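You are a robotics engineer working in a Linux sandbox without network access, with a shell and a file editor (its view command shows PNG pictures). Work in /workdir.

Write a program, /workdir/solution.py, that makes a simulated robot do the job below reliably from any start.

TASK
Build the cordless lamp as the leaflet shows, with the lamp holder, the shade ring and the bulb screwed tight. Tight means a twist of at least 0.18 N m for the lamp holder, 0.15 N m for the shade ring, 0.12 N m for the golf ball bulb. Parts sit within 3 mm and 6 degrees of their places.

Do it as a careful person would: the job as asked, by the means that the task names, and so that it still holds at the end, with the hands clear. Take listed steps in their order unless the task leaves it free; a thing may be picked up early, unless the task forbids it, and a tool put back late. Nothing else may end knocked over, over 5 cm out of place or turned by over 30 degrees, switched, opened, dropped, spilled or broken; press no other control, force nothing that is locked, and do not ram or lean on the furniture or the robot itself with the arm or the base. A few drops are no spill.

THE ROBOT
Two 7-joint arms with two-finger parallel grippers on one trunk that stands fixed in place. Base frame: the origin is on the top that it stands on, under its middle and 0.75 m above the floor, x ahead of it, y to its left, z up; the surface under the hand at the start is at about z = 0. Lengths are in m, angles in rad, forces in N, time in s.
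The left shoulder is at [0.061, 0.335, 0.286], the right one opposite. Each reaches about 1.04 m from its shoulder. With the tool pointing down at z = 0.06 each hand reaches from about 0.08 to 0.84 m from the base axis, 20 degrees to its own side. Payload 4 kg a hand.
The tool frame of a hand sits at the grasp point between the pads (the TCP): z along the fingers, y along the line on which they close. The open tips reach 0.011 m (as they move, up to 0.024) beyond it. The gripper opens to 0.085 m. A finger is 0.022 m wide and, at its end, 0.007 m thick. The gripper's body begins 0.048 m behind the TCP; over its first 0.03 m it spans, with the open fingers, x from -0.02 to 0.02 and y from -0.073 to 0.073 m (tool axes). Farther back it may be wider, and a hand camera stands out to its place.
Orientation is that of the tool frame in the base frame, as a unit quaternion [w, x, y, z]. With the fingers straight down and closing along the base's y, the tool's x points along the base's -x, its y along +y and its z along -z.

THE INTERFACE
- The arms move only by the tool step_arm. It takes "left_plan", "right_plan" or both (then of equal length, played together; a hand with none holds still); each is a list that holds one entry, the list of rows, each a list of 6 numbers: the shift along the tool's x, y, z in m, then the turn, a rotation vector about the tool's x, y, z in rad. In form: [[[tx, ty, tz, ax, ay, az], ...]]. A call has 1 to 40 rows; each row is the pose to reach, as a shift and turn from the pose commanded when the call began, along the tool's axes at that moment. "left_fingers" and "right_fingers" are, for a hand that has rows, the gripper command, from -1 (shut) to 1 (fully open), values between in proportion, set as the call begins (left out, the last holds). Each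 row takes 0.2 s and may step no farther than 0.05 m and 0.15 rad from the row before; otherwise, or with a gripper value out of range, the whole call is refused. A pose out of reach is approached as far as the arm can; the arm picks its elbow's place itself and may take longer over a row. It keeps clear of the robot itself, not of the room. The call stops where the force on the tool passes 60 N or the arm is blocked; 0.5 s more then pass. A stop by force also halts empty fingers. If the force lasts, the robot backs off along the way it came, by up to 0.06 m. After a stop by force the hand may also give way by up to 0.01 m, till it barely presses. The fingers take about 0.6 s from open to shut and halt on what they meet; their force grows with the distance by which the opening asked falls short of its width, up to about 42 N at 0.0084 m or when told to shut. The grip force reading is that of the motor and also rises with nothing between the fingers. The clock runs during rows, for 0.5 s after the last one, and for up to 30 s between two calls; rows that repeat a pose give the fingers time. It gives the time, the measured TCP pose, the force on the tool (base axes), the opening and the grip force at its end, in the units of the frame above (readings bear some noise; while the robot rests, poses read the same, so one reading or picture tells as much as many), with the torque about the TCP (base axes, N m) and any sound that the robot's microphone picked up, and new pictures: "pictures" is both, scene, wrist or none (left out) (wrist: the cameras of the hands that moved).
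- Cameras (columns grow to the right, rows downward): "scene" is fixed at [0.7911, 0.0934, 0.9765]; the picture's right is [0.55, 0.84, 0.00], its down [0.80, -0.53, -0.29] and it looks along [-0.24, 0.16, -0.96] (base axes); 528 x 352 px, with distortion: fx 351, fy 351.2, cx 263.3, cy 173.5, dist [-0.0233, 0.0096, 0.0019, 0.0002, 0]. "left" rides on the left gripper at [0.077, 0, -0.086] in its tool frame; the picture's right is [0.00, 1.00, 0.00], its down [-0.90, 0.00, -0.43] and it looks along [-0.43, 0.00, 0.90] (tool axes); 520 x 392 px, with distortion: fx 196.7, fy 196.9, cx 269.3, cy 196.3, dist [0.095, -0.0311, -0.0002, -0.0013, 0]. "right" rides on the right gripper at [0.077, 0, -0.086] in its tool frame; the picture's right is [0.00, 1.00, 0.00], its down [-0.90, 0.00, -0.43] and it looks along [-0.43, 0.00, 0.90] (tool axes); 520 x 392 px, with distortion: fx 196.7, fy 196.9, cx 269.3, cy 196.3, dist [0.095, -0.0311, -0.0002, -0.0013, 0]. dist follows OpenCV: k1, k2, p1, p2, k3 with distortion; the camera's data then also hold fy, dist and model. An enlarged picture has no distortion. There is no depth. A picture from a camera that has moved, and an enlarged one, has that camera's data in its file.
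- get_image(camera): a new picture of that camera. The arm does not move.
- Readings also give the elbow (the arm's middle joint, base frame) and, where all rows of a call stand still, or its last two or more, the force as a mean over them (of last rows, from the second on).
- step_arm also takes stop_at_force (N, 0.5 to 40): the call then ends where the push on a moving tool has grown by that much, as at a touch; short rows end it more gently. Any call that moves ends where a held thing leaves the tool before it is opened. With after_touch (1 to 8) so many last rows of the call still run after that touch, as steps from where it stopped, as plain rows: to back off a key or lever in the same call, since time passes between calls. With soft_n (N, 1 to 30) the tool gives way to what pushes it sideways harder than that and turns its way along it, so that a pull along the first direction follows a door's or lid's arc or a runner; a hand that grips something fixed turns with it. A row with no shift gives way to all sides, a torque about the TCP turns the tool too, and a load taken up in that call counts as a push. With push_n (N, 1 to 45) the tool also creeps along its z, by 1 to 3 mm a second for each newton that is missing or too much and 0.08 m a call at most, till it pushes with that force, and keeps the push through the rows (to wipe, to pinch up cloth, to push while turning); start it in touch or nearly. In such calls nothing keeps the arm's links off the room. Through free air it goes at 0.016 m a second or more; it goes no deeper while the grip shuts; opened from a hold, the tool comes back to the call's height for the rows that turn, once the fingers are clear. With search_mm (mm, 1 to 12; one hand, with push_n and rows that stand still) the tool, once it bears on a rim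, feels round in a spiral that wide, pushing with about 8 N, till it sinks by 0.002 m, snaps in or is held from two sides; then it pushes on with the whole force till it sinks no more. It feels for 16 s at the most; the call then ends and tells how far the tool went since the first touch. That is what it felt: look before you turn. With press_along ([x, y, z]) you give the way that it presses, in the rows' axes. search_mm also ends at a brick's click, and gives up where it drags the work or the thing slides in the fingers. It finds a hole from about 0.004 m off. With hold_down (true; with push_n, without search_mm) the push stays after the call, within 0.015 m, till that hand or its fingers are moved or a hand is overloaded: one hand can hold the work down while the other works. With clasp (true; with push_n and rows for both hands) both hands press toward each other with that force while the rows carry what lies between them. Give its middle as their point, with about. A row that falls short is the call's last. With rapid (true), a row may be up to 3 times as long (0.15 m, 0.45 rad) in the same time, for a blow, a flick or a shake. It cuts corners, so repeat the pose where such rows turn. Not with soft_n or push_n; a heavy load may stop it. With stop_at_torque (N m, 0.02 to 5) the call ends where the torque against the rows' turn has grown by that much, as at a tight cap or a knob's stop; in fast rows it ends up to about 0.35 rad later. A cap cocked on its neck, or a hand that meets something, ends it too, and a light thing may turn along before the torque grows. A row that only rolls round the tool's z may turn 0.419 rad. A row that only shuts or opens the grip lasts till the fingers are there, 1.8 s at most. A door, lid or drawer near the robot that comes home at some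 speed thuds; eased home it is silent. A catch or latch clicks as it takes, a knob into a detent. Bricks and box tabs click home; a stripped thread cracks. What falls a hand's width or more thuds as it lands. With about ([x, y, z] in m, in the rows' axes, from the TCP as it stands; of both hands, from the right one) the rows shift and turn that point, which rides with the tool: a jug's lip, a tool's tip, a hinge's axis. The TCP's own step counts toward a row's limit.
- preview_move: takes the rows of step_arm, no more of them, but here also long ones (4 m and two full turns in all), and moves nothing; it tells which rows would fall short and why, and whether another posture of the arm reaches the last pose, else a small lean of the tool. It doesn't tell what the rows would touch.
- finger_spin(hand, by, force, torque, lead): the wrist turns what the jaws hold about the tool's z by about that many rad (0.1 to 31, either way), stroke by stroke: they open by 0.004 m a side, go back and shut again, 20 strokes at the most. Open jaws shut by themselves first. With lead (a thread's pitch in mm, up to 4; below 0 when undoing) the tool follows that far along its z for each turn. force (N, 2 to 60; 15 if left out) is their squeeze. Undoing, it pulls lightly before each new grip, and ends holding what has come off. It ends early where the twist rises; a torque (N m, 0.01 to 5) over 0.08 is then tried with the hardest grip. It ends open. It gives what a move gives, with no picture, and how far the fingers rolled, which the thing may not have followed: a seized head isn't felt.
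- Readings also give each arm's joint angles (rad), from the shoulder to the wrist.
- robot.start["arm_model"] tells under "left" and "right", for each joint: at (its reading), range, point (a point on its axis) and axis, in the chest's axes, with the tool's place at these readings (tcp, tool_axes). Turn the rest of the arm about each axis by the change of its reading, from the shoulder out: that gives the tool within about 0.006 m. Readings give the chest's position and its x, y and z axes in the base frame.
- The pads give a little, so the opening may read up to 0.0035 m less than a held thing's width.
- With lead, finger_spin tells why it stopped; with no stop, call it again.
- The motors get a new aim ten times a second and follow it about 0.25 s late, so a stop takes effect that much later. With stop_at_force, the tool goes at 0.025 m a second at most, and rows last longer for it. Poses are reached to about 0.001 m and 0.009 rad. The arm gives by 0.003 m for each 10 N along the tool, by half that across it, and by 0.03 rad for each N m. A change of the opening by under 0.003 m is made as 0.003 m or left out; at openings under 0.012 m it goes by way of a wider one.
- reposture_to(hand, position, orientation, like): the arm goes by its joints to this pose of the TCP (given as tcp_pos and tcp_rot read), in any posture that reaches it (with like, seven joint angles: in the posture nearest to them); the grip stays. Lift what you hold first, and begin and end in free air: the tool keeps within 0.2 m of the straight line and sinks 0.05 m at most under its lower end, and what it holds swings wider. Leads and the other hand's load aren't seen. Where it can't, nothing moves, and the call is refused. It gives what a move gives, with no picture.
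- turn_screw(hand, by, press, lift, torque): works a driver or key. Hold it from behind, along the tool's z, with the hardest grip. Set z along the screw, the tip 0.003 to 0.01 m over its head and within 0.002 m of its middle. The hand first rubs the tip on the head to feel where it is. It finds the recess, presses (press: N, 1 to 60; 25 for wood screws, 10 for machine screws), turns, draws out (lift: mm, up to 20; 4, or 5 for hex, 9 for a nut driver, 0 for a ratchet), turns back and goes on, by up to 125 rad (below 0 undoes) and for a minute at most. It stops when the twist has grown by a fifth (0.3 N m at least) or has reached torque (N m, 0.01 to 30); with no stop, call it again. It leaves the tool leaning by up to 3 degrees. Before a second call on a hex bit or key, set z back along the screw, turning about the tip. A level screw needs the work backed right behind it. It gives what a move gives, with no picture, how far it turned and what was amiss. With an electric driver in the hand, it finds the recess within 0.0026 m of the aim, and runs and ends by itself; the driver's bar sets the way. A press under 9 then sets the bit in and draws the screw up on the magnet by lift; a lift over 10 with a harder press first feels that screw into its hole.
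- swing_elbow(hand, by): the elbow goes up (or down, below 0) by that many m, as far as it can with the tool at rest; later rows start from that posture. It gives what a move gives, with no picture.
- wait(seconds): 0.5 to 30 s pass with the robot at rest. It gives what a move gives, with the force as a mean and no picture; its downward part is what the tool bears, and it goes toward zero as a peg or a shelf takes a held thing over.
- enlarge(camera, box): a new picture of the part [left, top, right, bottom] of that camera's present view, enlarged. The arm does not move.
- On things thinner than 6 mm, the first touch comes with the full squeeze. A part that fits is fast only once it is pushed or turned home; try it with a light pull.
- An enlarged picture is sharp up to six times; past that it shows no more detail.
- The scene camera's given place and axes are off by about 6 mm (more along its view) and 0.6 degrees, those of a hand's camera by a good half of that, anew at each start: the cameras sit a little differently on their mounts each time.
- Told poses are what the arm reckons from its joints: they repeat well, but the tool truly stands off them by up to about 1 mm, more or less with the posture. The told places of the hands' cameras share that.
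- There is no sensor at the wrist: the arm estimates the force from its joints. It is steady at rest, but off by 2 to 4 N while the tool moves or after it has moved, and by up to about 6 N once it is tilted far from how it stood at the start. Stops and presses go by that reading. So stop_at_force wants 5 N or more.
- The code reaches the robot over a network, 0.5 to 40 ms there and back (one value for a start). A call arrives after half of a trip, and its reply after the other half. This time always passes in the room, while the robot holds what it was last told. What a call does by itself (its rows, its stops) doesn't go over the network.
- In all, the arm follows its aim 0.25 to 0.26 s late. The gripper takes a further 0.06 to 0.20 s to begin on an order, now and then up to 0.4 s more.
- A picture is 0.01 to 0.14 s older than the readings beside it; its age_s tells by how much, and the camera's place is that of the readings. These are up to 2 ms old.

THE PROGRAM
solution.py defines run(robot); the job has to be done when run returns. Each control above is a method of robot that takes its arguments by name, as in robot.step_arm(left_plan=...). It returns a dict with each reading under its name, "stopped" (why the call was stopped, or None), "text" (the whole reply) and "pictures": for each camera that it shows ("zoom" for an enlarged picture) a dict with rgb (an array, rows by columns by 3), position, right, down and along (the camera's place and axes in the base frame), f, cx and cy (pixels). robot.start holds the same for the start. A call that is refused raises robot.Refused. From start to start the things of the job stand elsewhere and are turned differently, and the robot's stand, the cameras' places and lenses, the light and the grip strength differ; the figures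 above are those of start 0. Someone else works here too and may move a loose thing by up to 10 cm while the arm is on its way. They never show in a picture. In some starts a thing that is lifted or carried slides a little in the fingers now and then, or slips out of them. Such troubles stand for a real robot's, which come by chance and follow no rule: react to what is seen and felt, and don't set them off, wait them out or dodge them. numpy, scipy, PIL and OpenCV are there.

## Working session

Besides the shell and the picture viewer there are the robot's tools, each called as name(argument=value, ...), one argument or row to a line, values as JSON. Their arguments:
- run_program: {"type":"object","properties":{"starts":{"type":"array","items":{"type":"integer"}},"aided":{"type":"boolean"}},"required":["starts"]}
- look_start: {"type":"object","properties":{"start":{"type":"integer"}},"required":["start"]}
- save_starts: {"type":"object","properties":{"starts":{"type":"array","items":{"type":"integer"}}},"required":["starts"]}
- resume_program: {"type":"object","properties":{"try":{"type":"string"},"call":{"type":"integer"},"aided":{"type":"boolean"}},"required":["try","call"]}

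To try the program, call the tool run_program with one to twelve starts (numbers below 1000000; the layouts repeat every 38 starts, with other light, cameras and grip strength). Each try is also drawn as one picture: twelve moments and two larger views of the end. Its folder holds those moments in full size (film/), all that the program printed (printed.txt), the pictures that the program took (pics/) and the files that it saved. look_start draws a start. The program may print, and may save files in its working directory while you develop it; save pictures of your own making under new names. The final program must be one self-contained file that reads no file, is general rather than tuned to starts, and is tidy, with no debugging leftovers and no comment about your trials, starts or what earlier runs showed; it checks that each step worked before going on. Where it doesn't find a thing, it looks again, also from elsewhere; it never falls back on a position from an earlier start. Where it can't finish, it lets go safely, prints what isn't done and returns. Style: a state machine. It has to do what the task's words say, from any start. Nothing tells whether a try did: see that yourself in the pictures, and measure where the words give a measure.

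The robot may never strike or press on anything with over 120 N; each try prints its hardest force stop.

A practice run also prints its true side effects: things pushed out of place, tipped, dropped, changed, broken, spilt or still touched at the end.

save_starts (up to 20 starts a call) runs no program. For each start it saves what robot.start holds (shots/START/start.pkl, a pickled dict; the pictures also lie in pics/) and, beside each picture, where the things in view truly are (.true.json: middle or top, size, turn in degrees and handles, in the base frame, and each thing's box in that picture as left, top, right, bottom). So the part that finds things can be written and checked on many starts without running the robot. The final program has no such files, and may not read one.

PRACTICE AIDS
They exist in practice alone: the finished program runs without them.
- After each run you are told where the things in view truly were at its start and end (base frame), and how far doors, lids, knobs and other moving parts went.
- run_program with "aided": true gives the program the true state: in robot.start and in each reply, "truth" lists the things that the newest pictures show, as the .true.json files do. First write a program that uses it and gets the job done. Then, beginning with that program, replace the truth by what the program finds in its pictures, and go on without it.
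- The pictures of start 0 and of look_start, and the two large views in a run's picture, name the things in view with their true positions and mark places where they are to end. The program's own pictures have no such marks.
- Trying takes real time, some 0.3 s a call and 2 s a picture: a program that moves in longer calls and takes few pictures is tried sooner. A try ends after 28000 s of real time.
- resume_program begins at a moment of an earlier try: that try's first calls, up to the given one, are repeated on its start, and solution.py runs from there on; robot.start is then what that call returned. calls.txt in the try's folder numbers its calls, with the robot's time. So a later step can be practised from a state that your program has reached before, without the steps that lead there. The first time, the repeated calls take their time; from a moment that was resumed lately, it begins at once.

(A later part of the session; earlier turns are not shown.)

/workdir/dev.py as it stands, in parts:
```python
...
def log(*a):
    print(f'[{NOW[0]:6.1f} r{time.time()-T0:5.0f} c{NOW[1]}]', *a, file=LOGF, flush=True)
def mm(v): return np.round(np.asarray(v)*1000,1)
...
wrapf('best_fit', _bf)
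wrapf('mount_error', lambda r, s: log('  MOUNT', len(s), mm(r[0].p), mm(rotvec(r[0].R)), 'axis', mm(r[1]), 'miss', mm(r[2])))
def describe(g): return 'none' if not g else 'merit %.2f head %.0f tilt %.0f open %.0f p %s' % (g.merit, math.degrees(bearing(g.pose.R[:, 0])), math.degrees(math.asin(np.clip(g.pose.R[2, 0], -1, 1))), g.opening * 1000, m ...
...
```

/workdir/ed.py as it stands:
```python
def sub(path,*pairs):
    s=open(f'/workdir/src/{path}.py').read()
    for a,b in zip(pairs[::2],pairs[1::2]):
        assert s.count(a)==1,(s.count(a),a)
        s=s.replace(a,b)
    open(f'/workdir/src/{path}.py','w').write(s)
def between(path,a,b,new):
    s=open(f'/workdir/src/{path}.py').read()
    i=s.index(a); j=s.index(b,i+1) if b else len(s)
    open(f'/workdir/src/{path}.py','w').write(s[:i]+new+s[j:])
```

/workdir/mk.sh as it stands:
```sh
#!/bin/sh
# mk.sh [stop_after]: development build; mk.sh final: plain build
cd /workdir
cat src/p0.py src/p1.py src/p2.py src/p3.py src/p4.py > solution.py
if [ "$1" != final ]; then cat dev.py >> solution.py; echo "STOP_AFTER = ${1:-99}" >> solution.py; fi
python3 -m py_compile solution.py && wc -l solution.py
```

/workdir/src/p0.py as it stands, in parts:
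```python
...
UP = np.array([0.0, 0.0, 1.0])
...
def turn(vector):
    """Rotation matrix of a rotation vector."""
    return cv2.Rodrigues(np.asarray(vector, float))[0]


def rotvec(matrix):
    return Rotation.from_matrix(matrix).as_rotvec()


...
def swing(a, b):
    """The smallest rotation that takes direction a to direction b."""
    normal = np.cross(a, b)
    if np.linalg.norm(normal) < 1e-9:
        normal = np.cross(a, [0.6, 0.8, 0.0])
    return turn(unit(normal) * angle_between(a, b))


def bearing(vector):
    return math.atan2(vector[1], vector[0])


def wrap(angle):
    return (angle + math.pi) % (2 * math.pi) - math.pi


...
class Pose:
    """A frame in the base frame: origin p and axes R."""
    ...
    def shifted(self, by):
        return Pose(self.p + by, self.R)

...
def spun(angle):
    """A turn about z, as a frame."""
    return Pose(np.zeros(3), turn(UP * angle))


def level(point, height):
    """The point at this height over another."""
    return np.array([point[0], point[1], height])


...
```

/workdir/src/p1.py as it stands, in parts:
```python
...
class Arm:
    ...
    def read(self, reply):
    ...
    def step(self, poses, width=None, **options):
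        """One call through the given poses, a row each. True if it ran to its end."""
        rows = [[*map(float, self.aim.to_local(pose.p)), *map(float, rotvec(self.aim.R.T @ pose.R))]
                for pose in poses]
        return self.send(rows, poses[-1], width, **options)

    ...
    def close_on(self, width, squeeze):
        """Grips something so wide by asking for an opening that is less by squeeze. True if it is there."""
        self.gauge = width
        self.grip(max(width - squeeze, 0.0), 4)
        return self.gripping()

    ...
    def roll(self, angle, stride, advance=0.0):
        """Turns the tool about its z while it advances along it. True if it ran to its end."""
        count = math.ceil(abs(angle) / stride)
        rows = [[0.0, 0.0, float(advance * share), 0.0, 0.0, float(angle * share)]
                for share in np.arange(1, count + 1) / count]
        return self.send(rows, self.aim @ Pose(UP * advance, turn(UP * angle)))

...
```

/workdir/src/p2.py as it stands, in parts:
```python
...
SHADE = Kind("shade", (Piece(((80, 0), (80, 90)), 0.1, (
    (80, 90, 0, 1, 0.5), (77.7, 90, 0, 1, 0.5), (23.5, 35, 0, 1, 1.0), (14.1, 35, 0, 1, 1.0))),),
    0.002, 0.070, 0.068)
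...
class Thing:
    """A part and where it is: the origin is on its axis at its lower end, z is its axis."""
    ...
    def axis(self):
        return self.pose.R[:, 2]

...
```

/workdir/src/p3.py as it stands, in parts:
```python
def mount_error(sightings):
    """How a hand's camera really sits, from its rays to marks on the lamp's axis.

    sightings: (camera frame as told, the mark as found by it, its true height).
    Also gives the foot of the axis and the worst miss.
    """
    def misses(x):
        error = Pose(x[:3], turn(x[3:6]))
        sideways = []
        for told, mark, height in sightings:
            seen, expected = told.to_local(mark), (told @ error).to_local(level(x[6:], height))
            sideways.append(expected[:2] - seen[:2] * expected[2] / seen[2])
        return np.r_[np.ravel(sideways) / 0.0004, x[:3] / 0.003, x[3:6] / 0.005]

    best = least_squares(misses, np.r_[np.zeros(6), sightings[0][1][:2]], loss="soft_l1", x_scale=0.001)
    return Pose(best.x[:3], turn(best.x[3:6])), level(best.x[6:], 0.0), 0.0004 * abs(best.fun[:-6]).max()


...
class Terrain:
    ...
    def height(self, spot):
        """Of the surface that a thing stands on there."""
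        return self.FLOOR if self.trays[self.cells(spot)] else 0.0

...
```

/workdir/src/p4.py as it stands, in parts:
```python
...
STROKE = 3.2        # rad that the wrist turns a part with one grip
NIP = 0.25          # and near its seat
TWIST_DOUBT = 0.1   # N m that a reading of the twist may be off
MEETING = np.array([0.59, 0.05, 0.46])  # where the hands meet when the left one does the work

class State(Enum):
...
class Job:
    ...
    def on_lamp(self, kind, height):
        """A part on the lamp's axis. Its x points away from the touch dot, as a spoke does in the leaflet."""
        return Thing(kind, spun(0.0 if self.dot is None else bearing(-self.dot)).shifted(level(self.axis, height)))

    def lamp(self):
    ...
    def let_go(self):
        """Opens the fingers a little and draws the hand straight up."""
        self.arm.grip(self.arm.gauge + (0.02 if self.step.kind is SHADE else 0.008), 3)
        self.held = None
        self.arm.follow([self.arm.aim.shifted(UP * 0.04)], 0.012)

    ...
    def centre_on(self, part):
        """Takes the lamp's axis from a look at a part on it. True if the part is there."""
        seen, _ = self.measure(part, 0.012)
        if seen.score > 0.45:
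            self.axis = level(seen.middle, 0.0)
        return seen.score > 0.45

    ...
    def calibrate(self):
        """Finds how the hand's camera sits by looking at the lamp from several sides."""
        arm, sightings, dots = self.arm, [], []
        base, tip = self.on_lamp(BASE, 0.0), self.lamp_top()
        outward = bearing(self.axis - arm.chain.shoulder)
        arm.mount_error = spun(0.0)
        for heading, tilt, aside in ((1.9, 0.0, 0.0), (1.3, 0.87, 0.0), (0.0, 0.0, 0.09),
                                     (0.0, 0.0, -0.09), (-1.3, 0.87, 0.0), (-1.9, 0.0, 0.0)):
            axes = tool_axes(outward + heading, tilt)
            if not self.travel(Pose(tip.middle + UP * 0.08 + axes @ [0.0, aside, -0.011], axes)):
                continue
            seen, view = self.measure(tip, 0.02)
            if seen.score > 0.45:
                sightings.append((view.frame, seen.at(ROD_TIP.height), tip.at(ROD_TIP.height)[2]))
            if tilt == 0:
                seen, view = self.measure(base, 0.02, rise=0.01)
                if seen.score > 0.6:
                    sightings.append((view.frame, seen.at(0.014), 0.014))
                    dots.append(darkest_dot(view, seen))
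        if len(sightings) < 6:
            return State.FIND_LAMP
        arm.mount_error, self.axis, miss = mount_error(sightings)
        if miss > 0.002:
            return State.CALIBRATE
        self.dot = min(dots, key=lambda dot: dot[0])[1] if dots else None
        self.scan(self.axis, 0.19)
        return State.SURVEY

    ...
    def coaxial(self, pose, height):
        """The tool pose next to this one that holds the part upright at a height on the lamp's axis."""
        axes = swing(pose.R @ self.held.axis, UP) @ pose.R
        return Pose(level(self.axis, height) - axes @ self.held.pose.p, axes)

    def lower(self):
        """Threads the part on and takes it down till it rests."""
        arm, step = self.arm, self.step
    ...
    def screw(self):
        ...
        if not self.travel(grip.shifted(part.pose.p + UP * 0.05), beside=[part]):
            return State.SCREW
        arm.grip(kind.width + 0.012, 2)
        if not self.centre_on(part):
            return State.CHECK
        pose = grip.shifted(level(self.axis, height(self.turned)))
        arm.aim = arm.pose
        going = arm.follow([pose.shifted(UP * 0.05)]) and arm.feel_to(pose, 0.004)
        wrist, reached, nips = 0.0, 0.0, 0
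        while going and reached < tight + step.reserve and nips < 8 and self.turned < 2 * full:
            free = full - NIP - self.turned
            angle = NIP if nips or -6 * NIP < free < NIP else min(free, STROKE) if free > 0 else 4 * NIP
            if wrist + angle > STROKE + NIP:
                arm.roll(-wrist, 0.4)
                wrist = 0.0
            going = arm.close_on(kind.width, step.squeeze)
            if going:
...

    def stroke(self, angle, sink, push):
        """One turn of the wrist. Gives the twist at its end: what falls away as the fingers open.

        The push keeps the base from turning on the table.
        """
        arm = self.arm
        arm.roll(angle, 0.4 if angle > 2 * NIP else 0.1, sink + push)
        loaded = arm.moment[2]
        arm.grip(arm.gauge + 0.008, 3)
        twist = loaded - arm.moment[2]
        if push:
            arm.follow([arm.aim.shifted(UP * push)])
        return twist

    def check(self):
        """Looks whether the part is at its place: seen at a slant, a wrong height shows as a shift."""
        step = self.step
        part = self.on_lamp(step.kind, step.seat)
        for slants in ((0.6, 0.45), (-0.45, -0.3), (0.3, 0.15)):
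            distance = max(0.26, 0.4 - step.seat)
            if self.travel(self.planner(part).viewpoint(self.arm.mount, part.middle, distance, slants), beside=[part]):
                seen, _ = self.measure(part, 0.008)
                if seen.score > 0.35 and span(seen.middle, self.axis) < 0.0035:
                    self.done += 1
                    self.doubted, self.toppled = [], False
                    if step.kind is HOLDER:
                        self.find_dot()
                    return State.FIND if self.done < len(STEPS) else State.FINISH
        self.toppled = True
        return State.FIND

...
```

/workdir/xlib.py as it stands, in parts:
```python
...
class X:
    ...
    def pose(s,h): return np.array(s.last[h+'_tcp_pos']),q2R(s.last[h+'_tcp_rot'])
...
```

View /workdir/runs/022_start3/film.png

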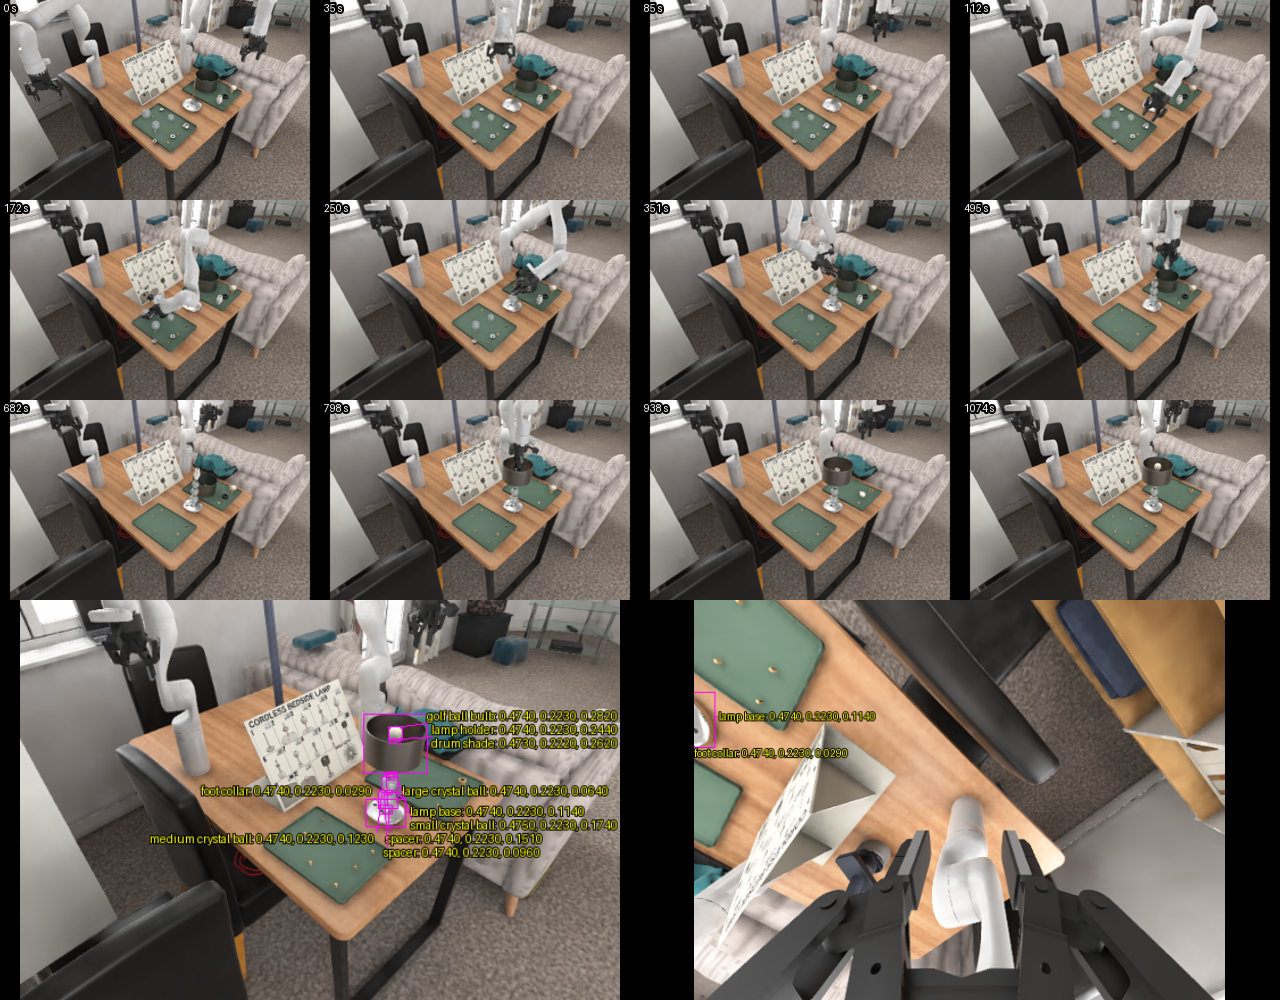

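```bash
cd /workdir && python3 - <<'E'
from ed import *
sub('p3','''    Also gives the foot of the axis and the worst miss.
    """
    def misses(x):''','''    Also gives the foot of the axis. Stray sightings are left out; None if too few agree.
    """
    def misses(x):''',
'''    best = least_squares(misses, np.r_[np.zeros(6), sightings[0][1][:2]], loss="soft_l1", x_scale=0.001)
    return Pose(best.x[:3], turn(best.x[3:6])), level(best.x[6:], 0.0), 0.0004 * abs(best.fun[:-6]).max()
''','''    while len(sightings) >= 6:
        best = least_squares(misses, np.r_[np.zeros(6), sightings[0][1][:2]], loss="soft_l1", x_scale=0.001)
        worst = abs(best.fun[:-6]).argmax()
        if abs(best.fun[worst]) < 3:
            return Pose(best.x[:3], turn(best.x[3:6])), level(best.x[6:], 0.0)
        sightings = sightings[:worst // 2] + sightings[worst // 2 + 1:]
    return None
''')
sub('p4','''        if len(sightings) < 6:
            return State.FIND_LAMP
        arm.mount_error, self.axis, miss = mount_error(sightings)
        if miss > 0.002:
            return State.CALIBRATE
''','''        found = mount_error(sightings)
        if found is None:
            return State.FIND_LAMP
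        arm.mount_error, self.axis = found
''','''        outward = bearing(self.axis - arm.chain.shoulder)
        arm.mount_error''','''        outward = bearing(self.axis - arm.chain.shoulder) + 0.3 * math.sin(self.visits[0, State.CALIBRATE] - 1)
        arm.mount_error''',
'''        """A part on the lamp's axis. Its x points away from the touch dot, as a spoke does in the leaflet."""
        return Thing(kind, spun(0.0 if self.dot is None else bearing(-self.dot)).shifted(level(self.axis, height)))''',
'''        """A part on the lamp's axis. Its x points away from the touch dot, as a spoke does in the leaflet."""
        heading = 0.0 if self.dot is None else bearing(-self.dot) + DRAG
        return Thing(kind, spun(heading).shifted(level(self.axis, height)))''',
'''TWIST_DOUBT = 0.1   # N m that a reading of the twist may be off
''','''TWIST_DOUBT = 0.05  # N m that the mean of three readings of the twist may be off
DRAG = 0.08         # rad that the shade turns along when ring and bulb are tightened
''','''        axes = swing(pose.R @ self.held.axis, UP) @ pose.R
''','''        axes = swing(pose.R @ self.held.axis, UP) @ pose.R
        if self.held.kind is SHADE:
            spokes_off = bearing(self.on_lamp(SHADE, height).pose.R[:, 0]) - bearing(axes @ self.held.pose.R[:, 0])
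            axes = turn(UP * np.clip(wrap(3 * spokes_off) / 3, -0.15, 0.15)) @ axes
''','''                    self.doubted, self.toppled = [], False
''','''                    self.doubted, self.toppled, self.turned = [], False, 0.0
''')
between('p4','        wrist, reached, nips = 0.0, 0.0, 0','    def stroke','''        wrist, twist, readings = 0.0, 0.0, []
        while going and twist < tight + step.reserve and len(readings) < 8:
            angle = float(np.clip(full - NIP - self.turned, NIP, STROKE))
            if wrist + angle > STROKE + NIP:
                arm.roll(-wrist, 0.4)
                wrist = 0.0
            if not arm.close_on(kind.width, step.squeeze):
                break
            sink = height(self.turned) - height(self.turned + angle)
            reading = self.stroke(angle, sink, 0.001 * min(len(readings), 4))
            wrist, self.turned = wrist + angle, self.turned + angle
            if self.turned > full - NIP / 2:
                readings.append(reading)
            if len(readings) >= 3:
                twist = max(twist, np.mean(readings[-3:]))
        self.let_go()
        self.centre_on(self.on_lamp(kind, step.seat))
        return State.CHECK if twist >= tight else State.SCREW

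''')
d=open('dev.py').read()
d=d.replace("lambda r, s: log('  MOUNT', len(s), mm(r[0].p), mm(rotvec(r[0].R)), 'axis', mm(r[1]), 'miss', mm(r[2]))","lambda r, s: log('  MOUNT', len(s), r and (mm(r[0].p), mm(rotvec(r[0].R)), 'axis', mm(r[1])))")
open('dev.py','w').write(d)
E
./mk.sh; for r in 21 4 3 13 16 7; do echo == $r; grep -h "STATE\|grasp\|FAILED\|stopped" runs/022_start$r/log.txt | grep -B4 -A3 "set_down\|FAILED\|stopped\|grasp none" | sed 's/  */ /g; s/\[ *[0-9.]* r *[0-9]* //; s/ q \[[^]]*\]//' | grep -v "STATE \(check\|find\|lower\|align\)\|^--" | cut -c1-170; done
```

```text
1821 solution.py
== 21
c53] STATE grasp foot collar 0
c53] grasp merit 3.64 head -128 tilt 50 open 56 p [ 580.3 -552.8 29.9]
c73] step_ 7 {'t_force': 7} p [ 514.8 -335.2 45. ] F [-2.1 1.6 1.1] Mz -0.06 w 40.0 20.9 stopped in row 7 (right hand): the force on the tool changed by as much as was as
c81] STATE grasp large ball 1
c109] STATE grasp spacer 2
c109] grasp merit 3.40 head 94 tilt 40 open 40 p [ 431.5 -445.8 32.2]
c127] step_ 7 {'t_force': 7} p [ 512.1 -333. 117. ] F [-1.8 0.8 1.5] Mz -0.15 w 23.6 21.4 stopped in row 7 (right hand): the force on the tool changed by as much as was a
c135] STATE grasp medium ball 3
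c135] grasp merit 4.16 head -123 tilt 50 open 64 p [ 463.1 -563. 34.3]
c157] step_ 7 {'t_force': 7} p [ 513. -333.2 131.1] F [-2.6 0.4 1.4] Mz -0.3 w 47.5 19.5 stopped in row 7 (right hand): the force on the tool changed by as much as was as
c165] STATE grasp spacer 4
c165] grasp merit 4.15 head -114 tilt 50 open 40 p [ 498. -636.3 30.7]
c186] step_ 7 {'t_force': 7} p [ 510.6 -335.3 170.4] F [-1.6 0.6 0.8] Mz -0.29 w 23.6 21.4 stopped in row 7 (right hand): the force on the tool changed by as much as was 
c194] STATE grasp small ball 5
c194] grasp merit 4.08 head -129 tilt 50 open 56 p [ 525.5 -501.8 30.6]
c218] step_ 7 {'t_force': 7} p [ 512.4 -333.8 182.7] F [-1.6 0.5 1.1] Mz -0.19 w 39.2 23.4 stopped in row 7 (right hand): the force on the tool changed by as much as was 
c226] STATE grasp neck sleeve 6
c272] STATE grasp lamp holder 7
c272] grasp merit 3.72 head -45 tilt 15 open 51 p [ 771.3 -304.7 46.5]
c289] step_ 5 {'t_force': 7} p [ 512.7 -320.4 262.4] F [ 1.3 -1.1 1. ] Mz 0.04 w 34.4 19.4 stopped in row 4 (right hand): the force on the tool changed by as much as was 
c291] STATE screw lamp holder 7
c402] STATE grasp shade ring 9
c402] grasp none
c402] grasp merit 0.65 head -2 tilt 30 open 56 p [ 846.7 -242.3 32. ]
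c411] STATE set_down shade ring 9
c411] grasp merit 4.73 head 90 tilt 0 open 56 p [ 630. -190. 31.3]
c420] STATE grasp shade ring 9
c420] grasp merit 4.64 head 5 tilt 1 open 56 p [ 630.6 -189.4 31.8]
c438] step_ 7 {'t_force': 7} p [ 517.5 -322. 285.6] F [ 0.8 -0.5 0.4] Mz -0.04 w 39.6 20.8 stopped in row 7 (right hand): the force on the tool changed by as much as was 
c440] STATE screw shade ring 9
c497] STATE grasp bulb 10
c497] grasp none
c497] grasp merit 0.99 head 22 tilt 30 open 66 p [ 890.6 -175.2 36.1]
c506] STATE set_down bulb 10
c506] grasp merit 2.70 head -0 tilt 0 open 51 p [ 636. -186.4 35.9]
c508] step_ 15 {'t_force': 7} p [ 630. -185. 38.8] F [ 0.4 -0.3 2.5] Mz -0.13 w 50.4 18.1 stopped in row 15 (right hand): the force on the tool changed by as much as was 
c514] STATE grasp bulb 10
c514] grasp merit 2.53 head -3 tilt 3 open 51 p [ 634. -184. 36.2]
c523] STATE regrip bulb 10
c545] step_ 5 {'t_force': 7} p [ 517.3 -320.5 309.2] F [-0.2 -0.7 1.6] Mz 0.01 w 34.7 18.7 stopped in row 5 (right hand): the force on the tool changed by as much as was 
c547] STATE screw bulb 10
c585] STATE finish bulb 11
== 4
c70] STATE grasp foot collar 0
c70] grasp merit 3.88 head -122 tilt 50 open 56 p [ 456.5 -596.1 29.8]
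c90] step_ 7 {'t_force': 7} p [ 489.4 -414. 44.6] F [-0.7 -3. 2.8] Mz -0.12 w 40.0 30.3 stopped in row 7 (right hand): the force on the tool changed by as much as was ask
c98] STATE grasp large ball 1
c98] grasp merit 1.49 head -63 tilt -50 open 72 p [ 213.8 -535.2 37.9]
c116] step_ 7 {'t_force': 7} p [ 488.5 -410.3 70.9] F [ 0.3 -2.4 2.5] Mz 0.02 w 55.6 30.8 stopped in row 7 (right hand): the force on the tool changed by as much as was a
c124] STATE grasp spacer 2
c151] STATE grasp medium ball 3
c151] grasp merit 3.76 head -157 tilt 50 open 64 p [ 332.3 -593. 34.3]
c171] step_ 7 {'t_force': 7} p [ 486.5 -413.9 131.1] F [-0.2 -2.2 3. ] Mz -0.01 w 47.2 34.7 stopped in row 7 (right hand): the force on the tool changed by as much as was
c179] STATE grasp spacer 4
c179] grasp none
c179] grasp merit 1.55 head -33 tilt 0 open 32 p [ 314.6 -687.9 33.7]
c188] STATE set_down spacer 4
c188] grasp merit 3.69 head -135 tilt 50 open 40 p [ 358. -622. 30.7]
c196] STATE grasp spacer 4
c225] STATE grasp small ball 5
c225] grasp merit 3.93 head 68 tilt 50 open 56 p [ 372.8 -545.7 30.7]
c243] step_ 7 {'t_force': 7} p [ 485.4 -412.8 182.3] F [ 1.6 -3. 3.9] Mz 0.1 w 39.6 34.1 stopped in row 7 (right hand): the force on the tool changed by as much as was as
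c251] STATE grasp neck sleeve 6
c251] grasp merit 3.26 head -78 tilt 40 open 35 p [ 402.7 -669.1 32.4]
c270] step_ 7 {'t_force': 7} p [ 488.3 -412.4 218.4] F [ 0. -2.9 3.9] Mz -0.01 w 18.9 28.1 stopped in row 7 (right hand): the force on the tool changed by as much as was 
c278] STATE grasp lamp holder 7
c278] grasp merit 4.52 head -85 tilt -0 open 51 p [ 707.7 -421.3 46.9]
c295] step_ 5 {'t_force': 7} p [ 490.3 -403.4 262. ] F [-0.4 0.2 1.5] Mz 0.04 w 34.5 27.4 stopped in row 4 (right hand): the force on the tool changed by as much as was a
c297] STATE screw lamp holder 7
c482] STATE grasp bulb 10
c482] grasp merit 0.77 head -3 tilt 14 open 51 p [ 833.6 -326.6 49.5]
c499] step_ 5 {'t_force': 7} p [ 489.4 -401.1 305.8] F [-0.3 0.6 0.6] Mz 0.05 w 34.8 20.4 stopped in row 4 (right hand): the force on the tool changed by as much as was a
c501] STATE screw bulb 10
c537] STATE finish bulb 11
== 3
c49] STATE grasp foot collar 0
c49] grasp merit 3.90 head -68 tilt 50 open 56 p [617.2 133.7 30. ]
c68] step_ 7 {'t_force': 7} p [470.9 232. 44.5] F [-3.1 0.2 -0.4] Mz 0.31 w 39.8 18.9 stopped in row 7 (left hand): the force on the tool changed by as much as was asked;
c76] STATE grasp large ball 1
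c76] grasp merit 3.98 head -135 tilt 49 open 72 p [487. -64.5 38.1]
c95] step_ 7 {'t_force': 7} p [468.2 230.4 71.4] F [-3.1 1.9 0.3] Mz 0.38 w 55.8 18.6 stopped in row 7 (left hand): the force on the tool changed by as much as was asked;
c103] STATE grasp spacer 2
c131] STATE grasp medium ball 3
c131] grasp merit 4.21 head -53 tilt 50 open 64 p [576.1 -33.4 34.3]
c150] step_ 7 {'t_force': 7} p [467.1 232.2 132.2] F [-1.7 1.3 0.7] Mz 0.24 w 47.6 17.2 stopped in row 7 (left hand): the force on the tool changed by as much as was aske
c158] STATE grasp spacer 4
c158] grasp merit 4.10 head -62 tilt 50 open 40 p [668. 37.8 30.7]
c177] step_ 7 {'t_force': 7} p [461.6 211. 169.9] F [-0.7 0.2 4.1] Mz -0.01 w 23.8 20.8 stopped in row 7 (left hand): the force on the tool changed by as much as was aske
c185] STATE grasp small ball 5
c392] STATE grasp shade ring 9
c392] grasp merit 4.66 head -103 tilt 0 open 56 p [448.5 463.2 31.4]
c410] step_ 7 {'t_force': 7} p [474.1 224.7 285.3] F [-0.5 2.4 1. ] Mz 0.12 w 40.2 18.9 stopped in row 7 (left hand): the force on the tool changed by as much as was aske
c412] STATE screw shade ring 9
c495] STATE grasp bulb 10
c495] grasp none
c495] grasp merit 1.52 head -54 tilt -30 open 66 p [388.6 549.4 33.2]
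c504] STATE set_down bulb 10
c504] grasp merit 2.54 head 0 tilt 0 open 51 p [436. 450. 36.4]
c506] step_ 15 {'t_force': 7} p [429.2 453.1 34.9] F [-0.3 2.5 1.3] Mz 0.12 w 49.9 20.8 stopped in row 15 (left hand): the force on the tool changed by as much as was ask
c512] STATE grasp bulb 10
c512] grasp merit 2.40 head 3 tilt -6 open 51 p [435.5 449.1 36.7]
c521] STATE regrip bulb 10
c543] step_ 5 {'t_force': 7} p [473.8 223.7 308.9] F [0.3 0.1 1. ] Mz 0.16 w 34.7 21.6 stopped in row 5 (left hand): the force on the tool changed by as much as was asked
c545] STATE screw bulb 10
c582] STATE finish bulb 11
== 13
c49] STATE grasp foot collar 0
c49] grasp merit 4.20 head -58 tilt 50 open 56 p [671.6 260.9 30. ]
c68] step_ 7 {'t_force': 7} p [525. 337.7 45.4] F [ 0.2 -2.2 2.6] Mz 0.08 w 39.7 35.8 stopped in row 7 (left hand): the force on the tool changed by as much as was asked;
c76] STATE grasp large ball 1
c103] STATE grasp spacer 2
c103] grasp merit 3.58 head -53 tilt 50 open 40 p [528.6 135.1 30.7]
c123] step_ 7 {'t_force': 7} p [523.5 339.1 115.6] F [ 0.3 -1.4 4.6] Mz 0.19 w 23.7 37.9 stopped in row 7 (left hand): the force on the tool changed by as much as was ask
c131] STATE grasp medium ball 3
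c325] STATE grasp shade 8
c325] grasp merit 4.11 head -57 tilt -0 open 30 p [369.6 491.4 90.5]
c344] step_ 7 {'t_force': 7} p [471.9 272.2 301.3] F [-0.5 -0.5 2.1] Mz 0.01 w 3.2 38.5 stopped in row 7 (left hand): the force on the tool changed by as much as was aske
c353] STATE grasp shade ring 9
c373] STATE screw shade ring 9
c419] STATE grasp bulb 10
c419] grasp none
c419] grasp merit 0.89 head 64 tilt 15 open 66 p [371.4 637. 37.7]
c428] STATE set_down bulb 10
c428] grasp merit 2.52 head 0 tilt 0 open 51 p [396. 530. 36.4]
c430] step_ 15 {'t_force': 7} p [390.1 532.7 38.7] F [ 0.6 -1.8 1.8] Mz 0.09 w 49.9 25.5 stopped in row 15 (left hand): the force on the tool changed by as much as was as
c436] STATE grasp bulb 10
c436] grasp merit 2.38 head -4 tilt -6 open 51 p [397.4 535.5 36.7]
c445] STATE regrip bulb 10
c467] step_ 5 {'t_force': 7} p [529.6 325.2 314.3] F [ 0.3 -0.5 2.4] Mz -0.13 w 34.6 24.9 stopped in row 5 (left hand): the force on the tool changed by as much as was as
c469] STATE screw bulb 10
c506] STATE finish bulb 11
== 16
c50] STATE grasp foot collar 0
c50] grasp merit 3.24 head -149 tilt 50 open 56 p [ 324.3 -580.1 29.9]
c70] step_ 7 {'t_force': 7} p [ 388.7 -438.6 45.2] F [-0.1 -0.1 -0.1] Mz -0.24 w 39.6 36.6 stopped in row 7 (right hand): the force on the tool changed by as much as was 
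c78] STATE grasp large ball 1
c78] grasp merit 1.20 head -66 tilt -51 open 72 p [ 85.3 -532.5 37.9]
c96] step_ 7 {'t_force': 7} p [ 387.2 -437.5 70.5] F [ 1.2 -0.4 0.1] Mz -0.15 w 55.6 35.4 stopped in row 7 (right hand): the force on the tool changed by as much as was a
c105] STATE grasp spacer 2
c105] grasp merit 0.65 head 44 tilt -50 open 40 p [ 198.3 -434.8 30.7]
c123] step_ 7 {'t_force': 7} p [ 392.9 -417.7 116.1] F [ 0. -0.2 2.7] Mz 0.21 w 23.9 38.1 stopped in row 7 (right hand): the force on the tool changed by as much as was a
c131] STATE grasp medium ball 3
c158] STATE grasp spacer 4
c158] grasp merit 3.63 head -163 tilt 50 open 40 p [ 212.8 -687.5 30.7]
c176] step_ 7 {'t_force': 7} p [ 391.4 -416.9 170.4] F [-0.3 -0.5 4.4] Mz 0.28 w 23.6 39.1 stopped in row 7 (right hand): the force on the tool changed by as much as was 
c186] STATE grasp small ball 5
c214] STATE grasp neck sleeve 6
c214] grasp merit 3.33 head -158 tilt 50 open 35 p [ 178.8 -650.5 30.8]
c234] step_ 7 {'t_force': 7} p [ 385.9 -440.7 217. ] F [ 0.6 -0.9 1.6] Mz -0.1 w 18.7 35.1 stopped in row 7 (right hand): the force on the tool changed by as much as was 
c242] STATE grasp lamp holder 7
c380] STATE grasp shade ring 9
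c380] grasp merit 4.69 head 19 tilt 1 open 56 p [ 596.6 -269.3 31.8]
c398] step_ 7 {'t_force': 7} p [ 390.7 -428.4 286. ] F [0.3 0.5 1.1] Mz 0.06 w 39.6 35.9 stopped in row 7 (right hand): the force on the tool changed by as much as was as
c400] STATE screw shade ring 9
c462] STATE regrip bulb 10
c485] step_ 5 {'t_force': 7} p [ 391.4 -428.2 310.9] F [ 0. -1.3 2.8] Mz 0.04 w 34.7 21.0 stopped in row 5 (right hand): the force on the tool changed by as much as was a
c487] STATE screw bulb 10
c523] STATE finish bulb 11
== 7
c50] STATE grasp foot collar 0
c50] grasp merit 3.17 head -132 tilt 50 open 56 p [ 379.1 -501.3 30. ]
c70] step_ 7 {'t_force': 7} p [ 387.3 -331.7 45.3] F [ 0. -1.4 0.7] Mz 0.06 w 40.0 18.0 stopped in row 7 (right hand): the force on the tool changed by as much as was ask
c78] STATE grasp large ball 1
c132] STATE grasp medium ball 3
c132] grasp merit 0.58 head -44 tilt -50 open 64 p [ 109. -512.1 37.3]
c151] step_ 7 {'t_force': 7} p [ 383.9 -330. 134.6] F [ 0.5 -2. 1.3] Mz 0.02 w 47.6 17.0 stopped in row 7 (right hand): the force on the tool changed by as much as was as
c159] STATE grasp spacer 4
c159] grasp merit 2.95 head -119 tilt 40 open 40 p [ 282.5 -599.7 32.2]
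c177] step_ 7 {'t_force': 7} p [ 385.4 -311.6 171.9] F [-0.6 -0.9 2.5] Mz 0.29 w 24.0 18.4 stopped in row 7 (right hand): the force on the tool changed by as much as was 
c186] STATE grasp small ball 5
c186] grasp merit 2.95 head -157 tilt 40 open 56 p [ 268.1 -463. 32.2]
c204] step_ 7 {'t_force': 7} p [ 384.7 -311.6 184.2] F [-2.2 0. 3.3] Mz 0.42 w 39.6 20.3 stopped in row 7 (right hand): the force on the tool changed by as much as was as
c213] STATE grasp neck sleeve 6
c213] grasp merit 3.05 head -96 tilt 40 open 35 p [ 285.4 -689.9 27.4]
c232] step_ 7 {'t_force': 7} p [ 384.2 -312.7 218.8] F [-0.9 1.3 2.7] Mz 0.29 w 18.8 17.9 stopped in row 7 (right hand): the force on the tool changed by as much as was a
c241] STATE grasp lamp holder 7
c241] grasp merit 4.52 head -99 tilt -0 open 51 p [ 582.3 -279.9 46.9]
c258] step_ 5 {'t_force': 7} p [ 384.1 -321.7 262.5] F [-1.2 -0.7 2.5] Mz 0.18 w 34.8 17.2 stopped in row 3 (right hand): the force on the tool changed by as much as was 
c260] STATE screw lamp holder 7
c365] STATE grasp shade ring 9
c365] grasp merit 4.53 head -51 tilt -11 open 56 p [ 634. -219.2 34.6]
c383] step_ 7 {'t_force': 7} p [ 385.3 -322.2 288.1] F [-0.2 -0.3 1.3] Mz 0.05 w 40.0 17.1 stopped in row 6 (right hand): the force on the tool changed by as much as was 
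c385] STATE screw shade ring 9
c438] STATE regrip bulb 10
c460] step_ 5 {'t_force': 7} p [ 381.4 -321.4 310.1] F [-1.5 0.1 2.3] Mz 0.11 w 34.4 20.3 stopped in row 5 (right hand): the force on the tool changed by as much as was a
c462] STATE screw bulb 10
c500] STATE finish bulb 11
```

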